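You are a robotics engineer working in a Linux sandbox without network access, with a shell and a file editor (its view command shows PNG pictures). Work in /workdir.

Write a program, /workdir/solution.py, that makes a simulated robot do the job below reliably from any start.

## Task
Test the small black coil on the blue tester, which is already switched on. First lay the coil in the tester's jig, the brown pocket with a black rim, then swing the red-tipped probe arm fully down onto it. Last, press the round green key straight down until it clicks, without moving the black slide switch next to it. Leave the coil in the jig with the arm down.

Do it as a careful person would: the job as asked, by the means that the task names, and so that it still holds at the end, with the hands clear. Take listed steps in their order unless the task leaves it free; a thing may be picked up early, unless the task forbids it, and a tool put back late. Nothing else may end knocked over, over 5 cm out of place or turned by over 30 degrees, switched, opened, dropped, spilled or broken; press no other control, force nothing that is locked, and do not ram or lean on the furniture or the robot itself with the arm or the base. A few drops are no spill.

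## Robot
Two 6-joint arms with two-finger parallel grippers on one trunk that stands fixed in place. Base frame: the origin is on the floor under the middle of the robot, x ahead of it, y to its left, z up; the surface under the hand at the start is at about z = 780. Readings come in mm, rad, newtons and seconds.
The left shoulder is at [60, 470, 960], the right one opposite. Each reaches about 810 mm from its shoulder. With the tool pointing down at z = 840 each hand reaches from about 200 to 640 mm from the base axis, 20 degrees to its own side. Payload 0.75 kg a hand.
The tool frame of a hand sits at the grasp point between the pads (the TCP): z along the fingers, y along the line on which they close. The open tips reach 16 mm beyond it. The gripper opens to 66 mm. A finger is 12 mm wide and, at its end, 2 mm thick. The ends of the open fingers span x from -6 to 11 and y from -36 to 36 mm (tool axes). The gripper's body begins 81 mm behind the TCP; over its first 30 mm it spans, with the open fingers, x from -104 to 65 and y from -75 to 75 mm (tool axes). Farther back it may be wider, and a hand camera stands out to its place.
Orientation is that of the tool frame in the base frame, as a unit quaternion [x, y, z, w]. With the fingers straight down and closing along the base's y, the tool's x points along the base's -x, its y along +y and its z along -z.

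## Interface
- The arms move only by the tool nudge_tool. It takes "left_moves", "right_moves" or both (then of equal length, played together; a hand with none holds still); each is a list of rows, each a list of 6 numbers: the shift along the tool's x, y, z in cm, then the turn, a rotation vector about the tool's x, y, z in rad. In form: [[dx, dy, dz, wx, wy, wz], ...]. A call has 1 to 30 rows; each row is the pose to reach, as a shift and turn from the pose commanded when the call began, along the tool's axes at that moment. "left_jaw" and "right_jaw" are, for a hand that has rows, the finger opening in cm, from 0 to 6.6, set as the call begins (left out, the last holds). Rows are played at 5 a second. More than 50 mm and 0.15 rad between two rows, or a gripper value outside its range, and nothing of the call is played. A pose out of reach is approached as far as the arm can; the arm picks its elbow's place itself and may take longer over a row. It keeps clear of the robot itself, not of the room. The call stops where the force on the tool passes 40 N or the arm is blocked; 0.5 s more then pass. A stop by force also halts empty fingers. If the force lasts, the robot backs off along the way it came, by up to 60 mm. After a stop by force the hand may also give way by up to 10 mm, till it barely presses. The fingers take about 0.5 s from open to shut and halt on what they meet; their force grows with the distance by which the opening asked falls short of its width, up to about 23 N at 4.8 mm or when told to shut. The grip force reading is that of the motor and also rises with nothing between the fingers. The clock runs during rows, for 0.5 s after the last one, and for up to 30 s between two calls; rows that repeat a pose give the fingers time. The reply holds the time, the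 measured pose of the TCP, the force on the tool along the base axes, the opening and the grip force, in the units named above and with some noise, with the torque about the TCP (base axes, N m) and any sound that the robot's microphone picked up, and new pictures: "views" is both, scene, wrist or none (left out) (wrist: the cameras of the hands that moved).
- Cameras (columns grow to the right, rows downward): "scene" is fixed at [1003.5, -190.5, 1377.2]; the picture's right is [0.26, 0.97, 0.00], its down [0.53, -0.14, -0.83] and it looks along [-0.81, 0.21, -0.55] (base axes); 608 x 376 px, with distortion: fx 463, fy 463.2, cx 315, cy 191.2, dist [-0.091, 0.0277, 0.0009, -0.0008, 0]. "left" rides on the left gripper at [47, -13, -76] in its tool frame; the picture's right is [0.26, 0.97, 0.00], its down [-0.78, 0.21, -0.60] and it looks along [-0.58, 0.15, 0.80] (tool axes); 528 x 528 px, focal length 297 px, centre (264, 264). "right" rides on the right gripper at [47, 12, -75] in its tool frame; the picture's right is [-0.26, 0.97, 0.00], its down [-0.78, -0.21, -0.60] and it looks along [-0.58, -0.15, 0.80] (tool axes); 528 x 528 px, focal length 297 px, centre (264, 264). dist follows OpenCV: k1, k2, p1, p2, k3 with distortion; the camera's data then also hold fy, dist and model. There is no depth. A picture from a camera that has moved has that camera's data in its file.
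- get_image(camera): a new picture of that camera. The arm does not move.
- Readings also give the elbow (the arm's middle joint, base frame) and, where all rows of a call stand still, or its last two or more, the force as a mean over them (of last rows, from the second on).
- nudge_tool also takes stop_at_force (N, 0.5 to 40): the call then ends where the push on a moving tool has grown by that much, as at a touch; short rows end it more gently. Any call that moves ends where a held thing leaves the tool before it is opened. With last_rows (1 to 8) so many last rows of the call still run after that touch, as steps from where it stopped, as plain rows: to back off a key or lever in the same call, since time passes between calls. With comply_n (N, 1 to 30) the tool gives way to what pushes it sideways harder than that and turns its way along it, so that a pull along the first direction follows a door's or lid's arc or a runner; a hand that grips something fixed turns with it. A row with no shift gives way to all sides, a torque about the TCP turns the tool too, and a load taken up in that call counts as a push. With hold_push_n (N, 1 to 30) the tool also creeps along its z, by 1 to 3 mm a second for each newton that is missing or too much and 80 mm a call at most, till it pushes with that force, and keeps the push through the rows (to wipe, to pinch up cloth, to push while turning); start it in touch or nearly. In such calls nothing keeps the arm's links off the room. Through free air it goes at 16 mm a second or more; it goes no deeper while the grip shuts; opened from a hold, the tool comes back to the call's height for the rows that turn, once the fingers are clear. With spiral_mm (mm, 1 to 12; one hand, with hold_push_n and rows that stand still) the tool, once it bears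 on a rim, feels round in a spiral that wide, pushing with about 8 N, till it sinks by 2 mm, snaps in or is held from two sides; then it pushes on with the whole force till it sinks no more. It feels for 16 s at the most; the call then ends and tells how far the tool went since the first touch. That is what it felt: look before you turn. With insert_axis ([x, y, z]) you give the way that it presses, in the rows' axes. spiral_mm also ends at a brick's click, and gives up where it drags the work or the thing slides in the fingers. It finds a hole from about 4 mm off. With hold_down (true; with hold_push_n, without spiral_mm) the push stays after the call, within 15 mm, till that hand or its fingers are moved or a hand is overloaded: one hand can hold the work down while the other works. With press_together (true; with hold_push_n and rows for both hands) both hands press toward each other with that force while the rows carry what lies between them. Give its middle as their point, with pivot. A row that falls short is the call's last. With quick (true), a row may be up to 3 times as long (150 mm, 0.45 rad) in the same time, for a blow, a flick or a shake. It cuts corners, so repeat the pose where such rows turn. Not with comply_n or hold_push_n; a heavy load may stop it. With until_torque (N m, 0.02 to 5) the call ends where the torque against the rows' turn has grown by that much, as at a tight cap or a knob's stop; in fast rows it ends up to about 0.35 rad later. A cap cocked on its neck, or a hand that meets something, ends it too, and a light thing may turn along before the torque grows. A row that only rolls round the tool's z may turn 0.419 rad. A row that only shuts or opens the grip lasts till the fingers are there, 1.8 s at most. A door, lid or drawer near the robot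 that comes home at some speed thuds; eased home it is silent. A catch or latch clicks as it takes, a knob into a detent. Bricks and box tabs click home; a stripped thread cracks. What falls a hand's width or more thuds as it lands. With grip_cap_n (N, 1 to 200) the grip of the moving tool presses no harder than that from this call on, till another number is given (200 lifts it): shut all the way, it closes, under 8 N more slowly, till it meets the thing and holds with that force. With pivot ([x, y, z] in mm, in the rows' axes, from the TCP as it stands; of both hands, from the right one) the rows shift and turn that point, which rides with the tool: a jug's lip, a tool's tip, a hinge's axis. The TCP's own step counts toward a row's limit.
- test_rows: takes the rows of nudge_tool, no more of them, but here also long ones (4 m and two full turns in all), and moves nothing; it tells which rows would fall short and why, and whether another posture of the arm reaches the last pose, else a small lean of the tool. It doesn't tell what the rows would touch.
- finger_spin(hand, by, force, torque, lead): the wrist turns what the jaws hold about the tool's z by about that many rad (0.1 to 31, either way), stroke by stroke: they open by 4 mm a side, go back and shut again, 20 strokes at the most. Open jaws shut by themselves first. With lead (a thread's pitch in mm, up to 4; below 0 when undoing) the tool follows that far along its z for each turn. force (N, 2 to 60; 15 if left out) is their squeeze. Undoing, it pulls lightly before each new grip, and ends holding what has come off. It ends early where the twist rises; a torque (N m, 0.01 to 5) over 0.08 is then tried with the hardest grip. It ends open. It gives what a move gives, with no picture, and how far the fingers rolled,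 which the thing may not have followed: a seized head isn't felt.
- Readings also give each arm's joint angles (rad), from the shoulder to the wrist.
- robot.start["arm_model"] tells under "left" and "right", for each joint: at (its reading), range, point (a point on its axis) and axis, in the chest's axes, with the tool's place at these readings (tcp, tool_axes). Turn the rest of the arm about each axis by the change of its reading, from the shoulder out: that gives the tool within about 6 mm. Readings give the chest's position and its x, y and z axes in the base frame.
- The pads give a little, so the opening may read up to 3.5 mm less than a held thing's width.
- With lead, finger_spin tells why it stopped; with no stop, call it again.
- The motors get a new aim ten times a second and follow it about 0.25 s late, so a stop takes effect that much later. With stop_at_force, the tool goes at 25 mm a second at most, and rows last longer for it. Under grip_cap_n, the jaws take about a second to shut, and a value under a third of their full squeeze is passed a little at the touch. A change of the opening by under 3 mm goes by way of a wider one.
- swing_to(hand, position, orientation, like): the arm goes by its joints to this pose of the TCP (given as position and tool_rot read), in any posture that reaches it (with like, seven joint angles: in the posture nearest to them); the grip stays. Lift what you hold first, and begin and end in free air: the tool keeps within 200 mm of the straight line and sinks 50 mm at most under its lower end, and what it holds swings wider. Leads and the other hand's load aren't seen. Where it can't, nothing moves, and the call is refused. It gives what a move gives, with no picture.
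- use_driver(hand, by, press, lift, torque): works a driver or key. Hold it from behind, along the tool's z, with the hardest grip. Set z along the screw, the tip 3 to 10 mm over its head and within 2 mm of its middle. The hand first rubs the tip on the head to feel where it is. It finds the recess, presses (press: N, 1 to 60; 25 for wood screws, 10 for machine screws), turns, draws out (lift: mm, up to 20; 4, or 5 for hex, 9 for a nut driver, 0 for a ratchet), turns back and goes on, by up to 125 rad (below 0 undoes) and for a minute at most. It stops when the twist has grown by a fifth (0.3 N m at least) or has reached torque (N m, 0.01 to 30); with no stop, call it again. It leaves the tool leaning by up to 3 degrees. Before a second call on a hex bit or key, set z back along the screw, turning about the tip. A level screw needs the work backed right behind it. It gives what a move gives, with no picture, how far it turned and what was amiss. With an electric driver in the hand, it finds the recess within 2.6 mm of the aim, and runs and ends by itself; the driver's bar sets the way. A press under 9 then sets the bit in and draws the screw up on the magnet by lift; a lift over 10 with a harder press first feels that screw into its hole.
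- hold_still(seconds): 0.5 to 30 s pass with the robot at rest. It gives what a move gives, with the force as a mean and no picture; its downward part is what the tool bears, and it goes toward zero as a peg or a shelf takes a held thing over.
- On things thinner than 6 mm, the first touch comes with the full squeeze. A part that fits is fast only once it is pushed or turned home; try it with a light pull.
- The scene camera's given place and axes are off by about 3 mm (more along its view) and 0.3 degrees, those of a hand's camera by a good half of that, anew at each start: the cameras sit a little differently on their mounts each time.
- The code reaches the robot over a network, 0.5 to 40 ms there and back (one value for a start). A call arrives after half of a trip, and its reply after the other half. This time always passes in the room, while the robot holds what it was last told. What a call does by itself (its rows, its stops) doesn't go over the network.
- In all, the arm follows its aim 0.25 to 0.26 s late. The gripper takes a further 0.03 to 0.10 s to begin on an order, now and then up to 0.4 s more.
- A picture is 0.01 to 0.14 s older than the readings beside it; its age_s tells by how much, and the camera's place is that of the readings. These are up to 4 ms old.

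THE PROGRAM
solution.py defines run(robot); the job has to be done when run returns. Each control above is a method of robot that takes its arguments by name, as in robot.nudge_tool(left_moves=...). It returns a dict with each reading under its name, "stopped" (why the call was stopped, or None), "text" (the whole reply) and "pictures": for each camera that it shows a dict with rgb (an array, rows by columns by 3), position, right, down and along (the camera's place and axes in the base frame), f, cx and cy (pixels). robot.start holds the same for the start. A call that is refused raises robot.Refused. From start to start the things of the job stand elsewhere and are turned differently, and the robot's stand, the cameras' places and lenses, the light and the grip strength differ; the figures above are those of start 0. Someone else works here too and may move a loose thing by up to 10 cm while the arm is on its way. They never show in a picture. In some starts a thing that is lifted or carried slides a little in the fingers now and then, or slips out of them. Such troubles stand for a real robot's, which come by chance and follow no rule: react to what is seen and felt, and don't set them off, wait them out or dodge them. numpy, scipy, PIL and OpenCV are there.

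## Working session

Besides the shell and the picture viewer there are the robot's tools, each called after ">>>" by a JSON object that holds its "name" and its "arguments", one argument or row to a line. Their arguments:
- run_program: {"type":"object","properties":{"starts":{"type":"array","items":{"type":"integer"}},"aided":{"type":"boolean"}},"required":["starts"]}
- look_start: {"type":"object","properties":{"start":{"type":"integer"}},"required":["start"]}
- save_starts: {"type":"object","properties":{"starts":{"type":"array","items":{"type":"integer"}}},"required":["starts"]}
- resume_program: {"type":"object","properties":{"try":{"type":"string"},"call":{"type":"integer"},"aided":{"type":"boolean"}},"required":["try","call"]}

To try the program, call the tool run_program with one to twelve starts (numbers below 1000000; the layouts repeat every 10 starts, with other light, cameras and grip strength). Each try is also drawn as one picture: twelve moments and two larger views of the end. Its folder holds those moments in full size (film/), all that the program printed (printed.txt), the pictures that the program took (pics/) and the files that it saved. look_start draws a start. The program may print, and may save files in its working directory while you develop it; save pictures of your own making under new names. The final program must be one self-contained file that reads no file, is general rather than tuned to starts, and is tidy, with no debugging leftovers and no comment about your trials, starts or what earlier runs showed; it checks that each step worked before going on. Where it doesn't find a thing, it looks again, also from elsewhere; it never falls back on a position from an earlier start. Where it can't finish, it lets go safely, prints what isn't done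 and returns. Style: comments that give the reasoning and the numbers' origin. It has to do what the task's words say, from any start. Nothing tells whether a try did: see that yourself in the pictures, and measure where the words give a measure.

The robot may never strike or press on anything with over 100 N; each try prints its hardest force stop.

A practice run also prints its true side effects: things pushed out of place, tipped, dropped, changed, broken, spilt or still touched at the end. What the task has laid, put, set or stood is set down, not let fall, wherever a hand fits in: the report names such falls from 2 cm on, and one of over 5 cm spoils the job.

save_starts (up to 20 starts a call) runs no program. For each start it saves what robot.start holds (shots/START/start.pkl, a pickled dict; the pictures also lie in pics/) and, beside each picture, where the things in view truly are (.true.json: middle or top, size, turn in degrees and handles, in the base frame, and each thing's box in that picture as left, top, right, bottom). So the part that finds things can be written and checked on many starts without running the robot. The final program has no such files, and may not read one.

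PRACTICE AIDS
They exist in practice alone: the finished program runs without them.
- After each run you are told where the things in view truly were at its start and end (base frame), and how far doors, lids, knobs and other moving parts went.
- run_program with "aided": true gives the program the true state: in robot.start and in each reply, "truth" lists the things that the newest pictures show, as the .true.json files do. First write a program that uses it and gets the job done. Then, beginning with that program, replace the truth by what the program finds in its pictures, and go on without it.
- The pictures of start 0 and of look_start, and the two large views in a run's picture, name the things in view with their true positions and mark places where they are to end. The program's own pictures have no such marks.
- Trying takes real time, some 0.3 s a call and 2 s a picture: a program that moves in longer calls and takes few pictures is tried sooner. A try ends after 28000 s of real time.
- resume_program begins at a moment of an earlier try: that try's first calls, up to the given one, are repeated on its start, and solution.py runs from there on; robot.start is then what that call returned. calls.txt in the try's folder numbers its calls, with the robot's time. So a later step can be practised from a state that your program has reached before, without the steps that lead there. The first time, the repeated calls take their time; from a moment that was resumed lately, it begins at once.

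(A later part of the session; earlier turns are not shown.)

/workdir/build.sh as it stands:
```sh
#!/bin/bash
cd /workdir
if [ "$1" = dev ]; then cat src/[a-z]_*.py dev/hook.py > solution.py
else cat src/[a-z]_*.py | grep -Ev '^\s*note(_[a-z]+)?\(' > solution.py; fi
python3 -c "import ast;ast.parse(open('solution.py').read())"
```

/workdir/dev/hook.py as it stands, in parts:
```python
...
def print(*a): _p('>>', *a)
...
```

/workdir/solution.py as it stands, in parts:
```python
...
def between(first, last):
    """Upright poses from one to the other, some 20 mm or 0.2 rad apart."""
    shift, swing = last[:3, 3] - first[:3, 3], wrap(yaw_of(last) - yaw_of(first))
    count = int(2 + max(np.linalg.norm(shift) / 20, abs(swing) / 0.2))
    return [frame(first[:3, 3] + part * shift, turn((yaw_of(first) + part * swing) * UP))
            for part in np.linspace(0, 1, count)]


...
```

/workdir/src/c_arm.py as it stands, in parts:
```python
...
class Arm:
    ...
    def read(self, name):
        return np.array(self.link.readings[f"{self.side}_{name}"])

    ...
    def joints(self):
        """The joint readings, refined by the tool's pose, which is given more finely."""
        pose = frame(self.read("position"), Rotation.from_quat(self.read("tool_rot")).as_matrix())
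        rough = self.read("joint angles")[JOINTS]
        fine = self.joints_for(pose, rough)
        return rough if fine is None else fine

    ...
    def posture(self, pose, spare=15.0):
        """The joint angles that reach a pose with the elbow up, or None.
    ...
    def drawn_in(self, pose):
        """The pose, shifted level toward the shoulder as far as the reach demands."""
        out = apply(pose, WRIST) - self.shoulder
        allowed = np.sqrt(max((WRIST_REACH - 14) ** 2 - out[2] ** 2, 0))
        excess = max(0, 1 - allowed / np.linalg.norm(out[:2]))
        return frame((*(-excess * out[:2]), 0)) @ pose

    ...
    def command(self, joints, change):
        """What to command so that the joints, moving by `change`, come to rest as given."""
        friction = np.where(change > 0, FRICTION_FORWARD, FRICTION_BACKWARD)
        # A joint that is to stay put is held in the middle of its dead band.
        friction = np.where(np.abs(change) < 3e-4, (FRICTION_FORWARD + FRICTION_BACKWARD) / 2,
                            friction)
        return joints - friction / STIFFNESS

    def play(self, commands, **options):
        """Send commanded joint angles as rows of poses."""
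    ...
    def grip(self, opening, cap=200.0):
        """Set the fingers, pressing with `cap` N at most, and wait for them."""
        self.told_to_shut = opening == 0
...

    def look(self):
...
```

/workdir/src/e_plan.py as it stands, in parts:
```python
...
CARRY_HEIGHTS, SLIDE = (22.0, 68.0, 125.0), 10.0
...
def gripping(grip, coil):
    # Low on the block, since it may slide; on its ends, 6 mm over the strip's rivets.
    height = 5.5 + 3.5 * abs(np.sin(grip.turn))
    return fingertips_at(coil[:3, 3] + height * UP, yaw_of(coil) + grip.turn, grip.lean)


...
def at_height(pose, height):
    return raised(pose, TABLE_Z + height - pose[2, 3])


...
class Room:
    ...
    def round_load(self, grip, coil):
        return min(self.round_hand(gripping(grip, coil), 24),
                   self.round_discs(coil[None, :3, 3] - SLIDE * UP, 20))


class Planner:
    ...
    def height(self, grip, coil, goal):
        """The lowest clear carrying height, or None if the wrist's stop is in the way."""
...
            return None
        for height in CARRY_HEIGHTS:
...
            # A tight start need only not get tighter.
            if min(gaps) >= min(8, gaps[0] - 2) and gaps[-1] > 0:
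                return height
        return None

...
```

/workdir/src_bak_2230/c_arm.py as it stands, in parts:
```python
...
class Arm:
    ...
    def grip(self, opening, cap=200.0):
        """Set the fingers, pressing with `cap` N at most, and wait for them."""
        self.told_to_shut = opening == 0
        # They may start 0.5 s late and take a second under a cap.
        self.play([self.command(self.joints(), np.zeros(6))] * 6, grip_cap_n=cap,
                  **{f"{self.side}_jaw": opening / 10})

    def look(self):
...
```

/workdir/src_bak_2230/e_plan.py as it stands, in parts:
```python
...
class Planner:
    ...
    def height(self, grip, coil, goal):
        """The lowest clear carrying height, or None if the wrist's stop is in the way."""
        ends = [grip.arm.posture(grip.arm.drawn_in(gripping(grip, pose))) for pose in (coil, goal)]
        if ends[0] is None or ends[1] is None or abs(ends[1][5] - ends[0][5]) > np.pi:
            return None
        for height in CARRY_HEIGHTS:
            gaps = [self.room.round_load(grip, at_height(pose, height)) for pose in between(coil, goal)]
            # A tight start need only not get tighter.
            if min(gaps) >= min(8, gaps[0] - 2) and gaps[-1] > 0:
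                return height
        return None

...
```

```bash
cd /workdir && ./build.sh && d=$(ls -d runs/*_start70 | tail -1) && echo $d && grep -nE "PATH|LIMITS|PLAN|>>|^ *\[ ?-?[0-9. -]*\]\]" $d/log.txt | cut -c1-170
```

```text
runs/021_start70
8:  PLAN right 0 0 h 22.0 goal [350.   0. 780.] -107 False
19:  PATH [ 466. -222.  807.] wrist 477 True [0.55 0.58 1.53 0.   1.03 2.68]
20:  PATH [ 458. -208.  807.] wrist 478 True [0.58 0.59 1.52 0.   1.03 2.91]
21:  PATH [ 450. -194.  807.] wrist 479 False [ 0.62  0.59  1.51 -0.    1.04  3.13]
22:  PATH [ 442. -179.  807.] wrist 481 True [ 0.65  0.6   1.5  -0.    1.04  3.36]
23:  PATH [ 434. -165.  807.] wrist 484 True [ 0.69  0.61  1.49 -0.    1.05  3.59]
24:  PATH [ 426. -150.  807.] wrist 488 True [ 0.72  0.62  1.47 -0.    1.06  3.82]
25:  PATH [ 418. -136.  807.] wrist 492 True [ 0.76  0.63  1.44 -0.    1.07  4.04]
26:  PATH [ 410. -121.  807.] wrist 497 True [ 0.79  0.65  1.41 -0.    1.08  4.27]
27:  PATH [ 402. -106.  807.] wrist 503 True [ 0.82  0.66  1.38 -0.    1.1   4.49]
28:  PATH [394. -91. 807.] wrist 509 True [ 0.86  0.68  1.34 -0.    1.12  4.72]
29:  PATH [386. -76. 807.] wrist 516 True [ 0.89  0.71  1.3  -0.    1.14  4.94]
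30:  PATH [378. -61. 807.] wrist 523 True [ 0.92  0.73  1.25 -0.    1.16  5.16]
31:  PATH [370. -45. 807.] wrist 531 True [ 0.95  0.76  1.2  -0.    1.18  5.38]
32:  PATH [362. -30. 807.] wrist 540 True [ 0.97  0.79  1.14 -0.    1.21  5.6 ]
33:  PATH [355. -15. 807.] wrist 549 True [ 1.    0.83  1.07 -0.    1.24  5.82]
34:  PATH [347.   1. 807.] wrist 558 True [ 1.02  0.87  1.   -0.    1.28  6.04]
35:  LIMITS [[-3.05 -1.82  0.03 -3.05 -1.83 -3.05]
36: [ 3.05  1.22  3.11  3.05  2.2   3.05]]
38:>> Setback: the right hand does not reach its goal.
51:  PLAN right 180 0 h 22.0 goal [350.   0. 780.] 73 False
76:  PLAN left 270 20 h 22.0 goal [371.47 113.26 780.  ] 90 True
81:>> Setback: the coil is no longer where it was.
90:  PLAN left 270 20 h 22.0 goal [371.01 113.47 780.  ] 90 True
```

```bash
cd /workdir && python3 - <<'EOF'
def sub(path, old, new):
    s = open(path).read()
    assert s.count(old) == 1, (path, old, s.count(old))
    open(path, 'w').write(s.replace(old, new))

sub('src/c_arm.py', """        # They may start 0.5 s late and take a second under a cap.
        self.play([self.command(self.joints(), np.zeros(6))] * 6, grip_cap_n=cap,
                  **{f"{self.side}_jaw": opening / 10})
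""", """        # They may start 0.5 s late. Then they take 0.5 s, or 1.5 s under a cap below 8 N.
        still = [self.command(self.joints(), np.zeros(6))] * (12 if cap < 8 else 6)
        self.play(still, grip_cap_n=cap, **{f"{self.side}_jaw": opening / 10})
""")
sub('src/e_plan.py', """        ends = [grip.arm.posture(grip.arm.drawn_in(gripping(grip, pose))) for pose in (coil, goal)]
        if ends[0] is None or ends[1] is None or abs(ends[1][5] - ends[0][5]) > np.pi:
            return None
        for height in CARRY_HEIGHTS:
            gaps = [self.room.round_load(grip, at_height(pose, height))
                    for pose in between(coil, goal)]
""", """        arm, way = grip.arm, between(coil, goal)
        stages = [arm.posture(arm.drawn_in(gripping(grip, pose)), spare=10)
                  for pose in (coil, way[len(way) // 2], goal)]
        # Half of the way takes well under half a turn, so a larger jump is across the stop.
        if any(stage is None for stage in stages) or np.abs(np.diff(stages, axis=0)).max() > np.pi:
            return None
        for height in CARRY_HEIGHTS:
            gaps = [self.room.round_load(grip, at_height(pose, height)) for pose in way]
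""")
EOF
./build.sh && awk 'length > 100 {print FILENAME": "FNR": "length}' solution.py; cat dev/views.py | head -50; cd dev && time python3 t_stress.py
```

```text
# iterate over logged hand pictures with state and truth
exec(open('/workdir/dev/rp.py').read())
import os
def views(run):
    d=load(run); state=np.zeros(15); mounts={}; truth={}
    for t in d['start'].get('truth',[]): truth[t['name']]=t
    job=job_at(d,-1)
    for i,(c,args,r) in enumerate(d['log']):
        job.link.readings.update(r)
        fresh={t['name']:t for t in r.get('truth',[])}; truth.update(fresh)
        ns=[(t,n) for k,t,n in d['notes'] if k==i]
        before=state.copy()
        for t,n in ns:
            if t=='tester' and n['share']['panel']>.7: state=n['state'][:15]
            if t=='coil' and n['share']['black']>.85 and n['share']['copper']>.7: state=n['state'][:15]
        if c!='get_image' or args['camera']=='scene' or not ns: continue
        job.state[:]=state
        cam=cam_at(d,i,job,ns[-1][1]['mount'])
        yield types.SimpleNamespace(run=run,i=i,job=job,cam=cam,notes=ns,truth=dict(truth),rgb=pic(d,i)[1]['rgb'],before=before,tags=[t for t,n in ns])
RUNS=[os.path.basename(os.path.dirname(p)) for p in sorted(glob.glob('/workdir/runs/00[567]*/log.pkl'))]
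def fmt(fit): return ' '.join(f"{k[:3]} {v:.2f}" for k,v in fit.share.items() if v or k in())
007_start2 fail [] max t 0.5
007_start3 fail [] max t 0.4
007_start7 fail [] max t 0.5
007_start8 fail [] max t 0.4
006_start0 fail [] max t 0.3
007_start1 fail [] max t 0.6
007_start4 fail [] max t 0.4
007_start5 fail [(array([486., -63.]), -28, 0, np.float32(26.968998)), (array([486., -66.]), 126, 0, np.float32(26.968998)), (array([481., -53.]), 63, 0, np.float32(25.0))] max t 0.8
007_start9 fail [] max t 0.4
real	1m22.263s
user	2m32.450s
sys	0m0.441s
```

View /workdir/dev/m.png

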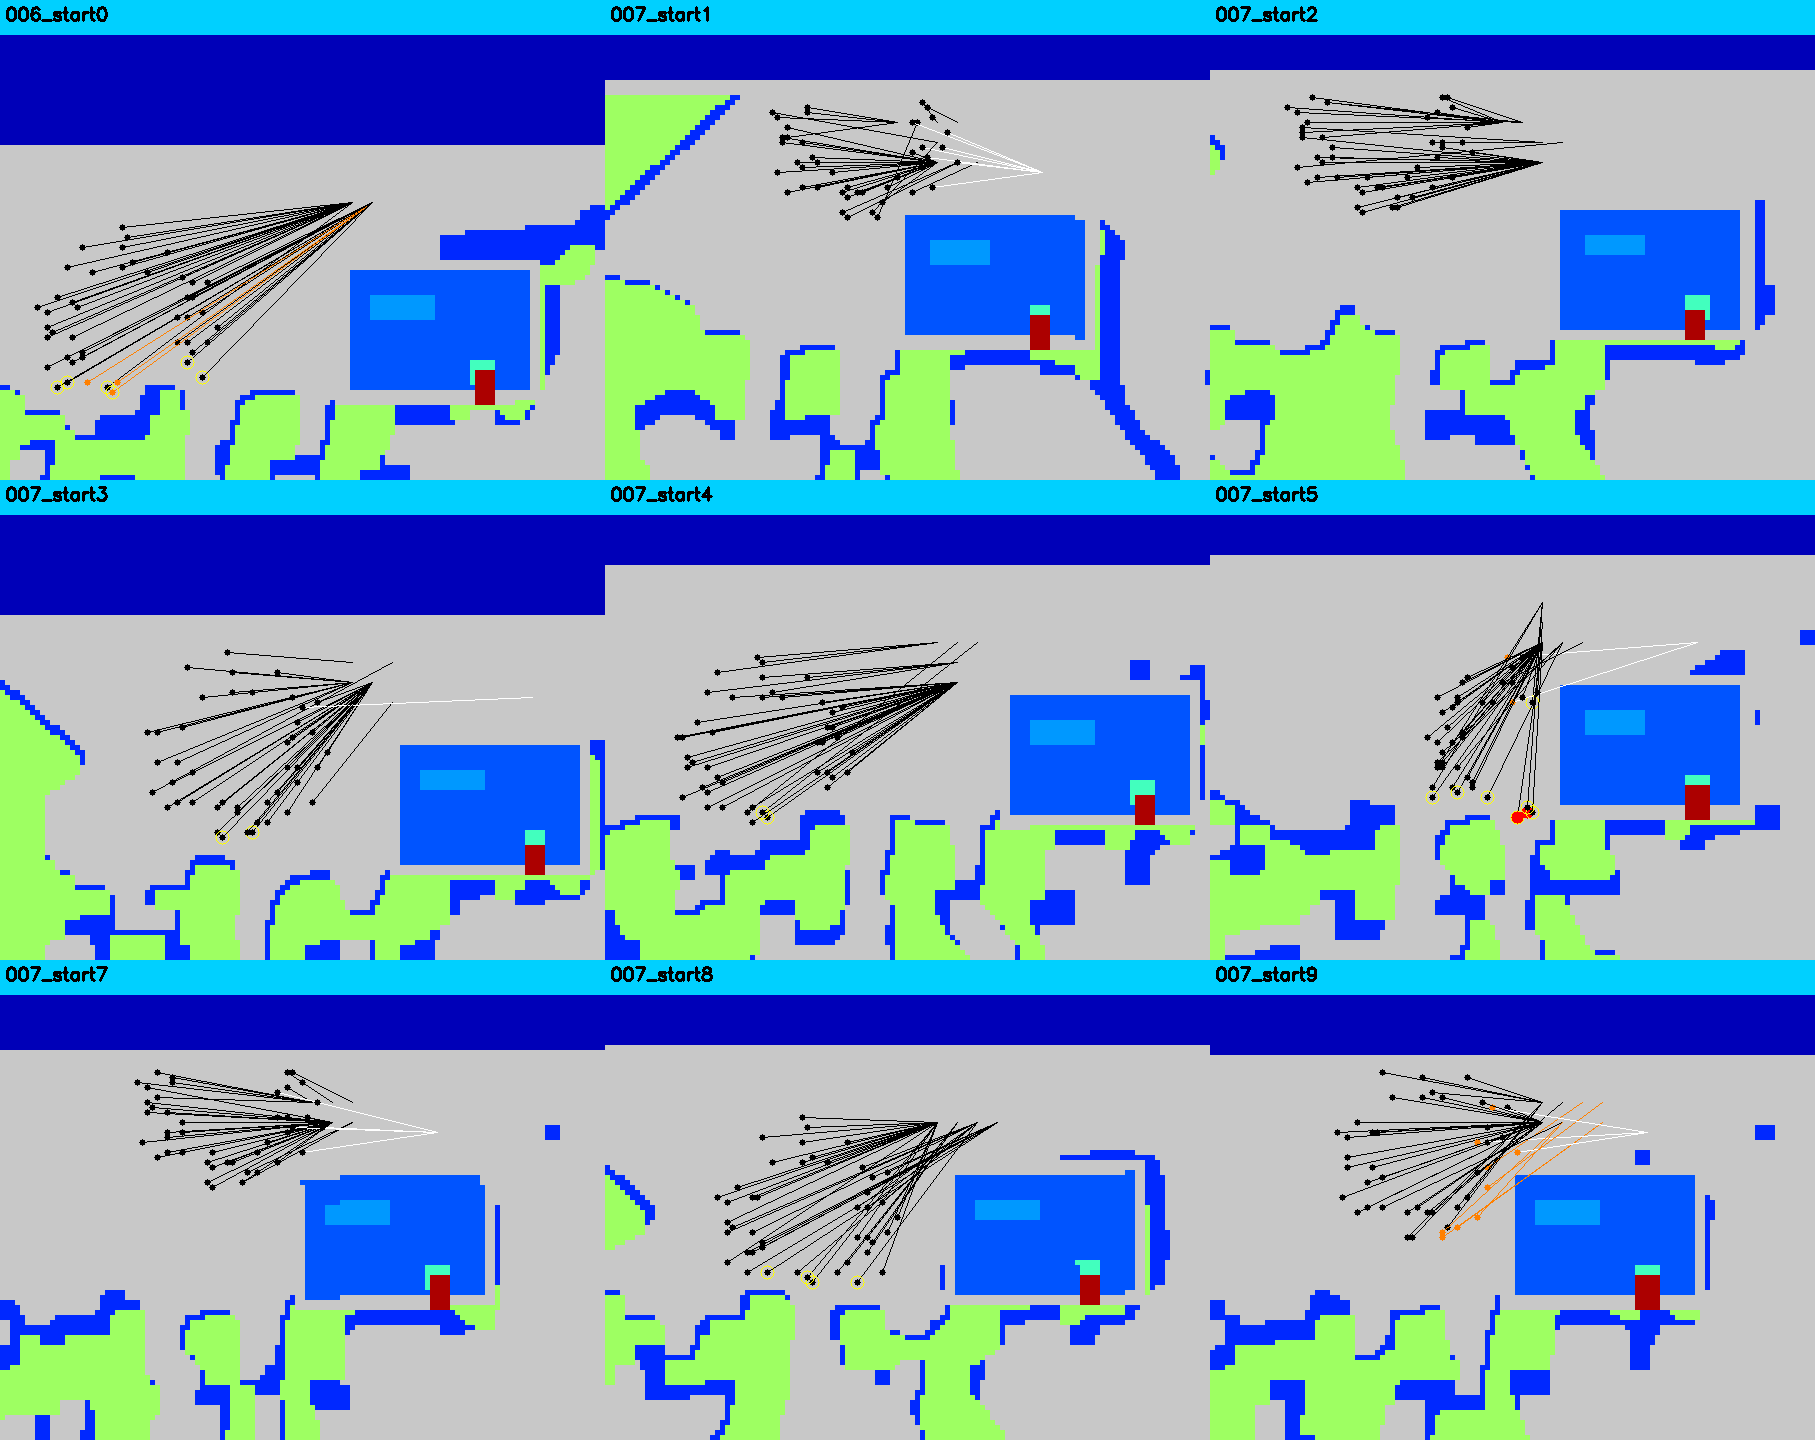

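```bash
cd /workdir && ./build.sh && python3 - <<'EOF'
import ast, collections, re
src=open('solution.py').read(); t=ast.parse(src)
uses=collections.Counter(n.id for n in ast.walk(t) if isinstance(n,ast.Name) and isinstance(n.ctx,ast.Load))
uses.update(n.attr for n in ast.walk(t) if isinstance(n,ast.Attribute) and isinstance(n.ctx,ast.Load))
defs={n.name for n in ast.walk(t) if isinstance(n,(ast.FunctionDef,ast.ClassDef))}
defs|={n.id for n in ast.walk(t) if isinstance(n,ast.Name) and isinstance(n.ctx,ast.Store)}
defs|={n.attr for n in ast.walk(t) if isinstance(n,ast.Attribute) and isinstance(n.ctx,ast.Store)}
defs|={(a.asname or a.name) for n in ast.walk(t) if isinstance(n,(ast.Import,ast.ImportFrom)) for a in n.names}
print('unused:',sorted(d for d in defs if not uses[d]))
import builtins
args={a.arg for n in ast.walk(t) if isinstance(n,ast.arguments) for a in n.args+n.kwonlyargs+[x for x in (n.vararg,n.kwarg) if x]}
print('undefined:',{n.id for n in ast.walk(t) if isinstance(n,ast.Name)}-defs-args-set(dir(builtins)))
for i,l in enumerate(src.split('\n'),1):
    if re.search(r'\b(trial|tries|earlier|debug|truth|open\(|pickle|print)\b',l) or l!=l.rstrip(): print(i,l)
print(repr(src[-60:]))
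EOF
sed -n '/^def run/,$p' solution.py; cp solution.py old/final_v2.py; md5sum solution.py
```

```text
unused: ['RED', '_', 'run']
undefined: {'why'}
1447             print(f"Setback: {why}.")
1449         print(f"Not done: {lack}.")
'_, lack in job.to_do():\n        print(f"Not done: {lack}.")\n'
def run(robot):
    job = Job(robot)
    for rounds_left in range(ROUNDS, -1, -1):
        try:
            job.let_go()
            if not job.to_do() or rounds_left == 0:
                for arm in job.arms:
                    arm.park()
                break
            if not job.estimate.tester_known:
                job.find_tester()
            job.to_do()[0][0]()
        except (Setback, robot.Refused) as why:
            print(f"Setback: {why}.")
    for _, lack in job.to_do():
        print(f"Not done: {lack}.")
aba09aba07d096ce03285b8dda00e9c6  solution.py
```

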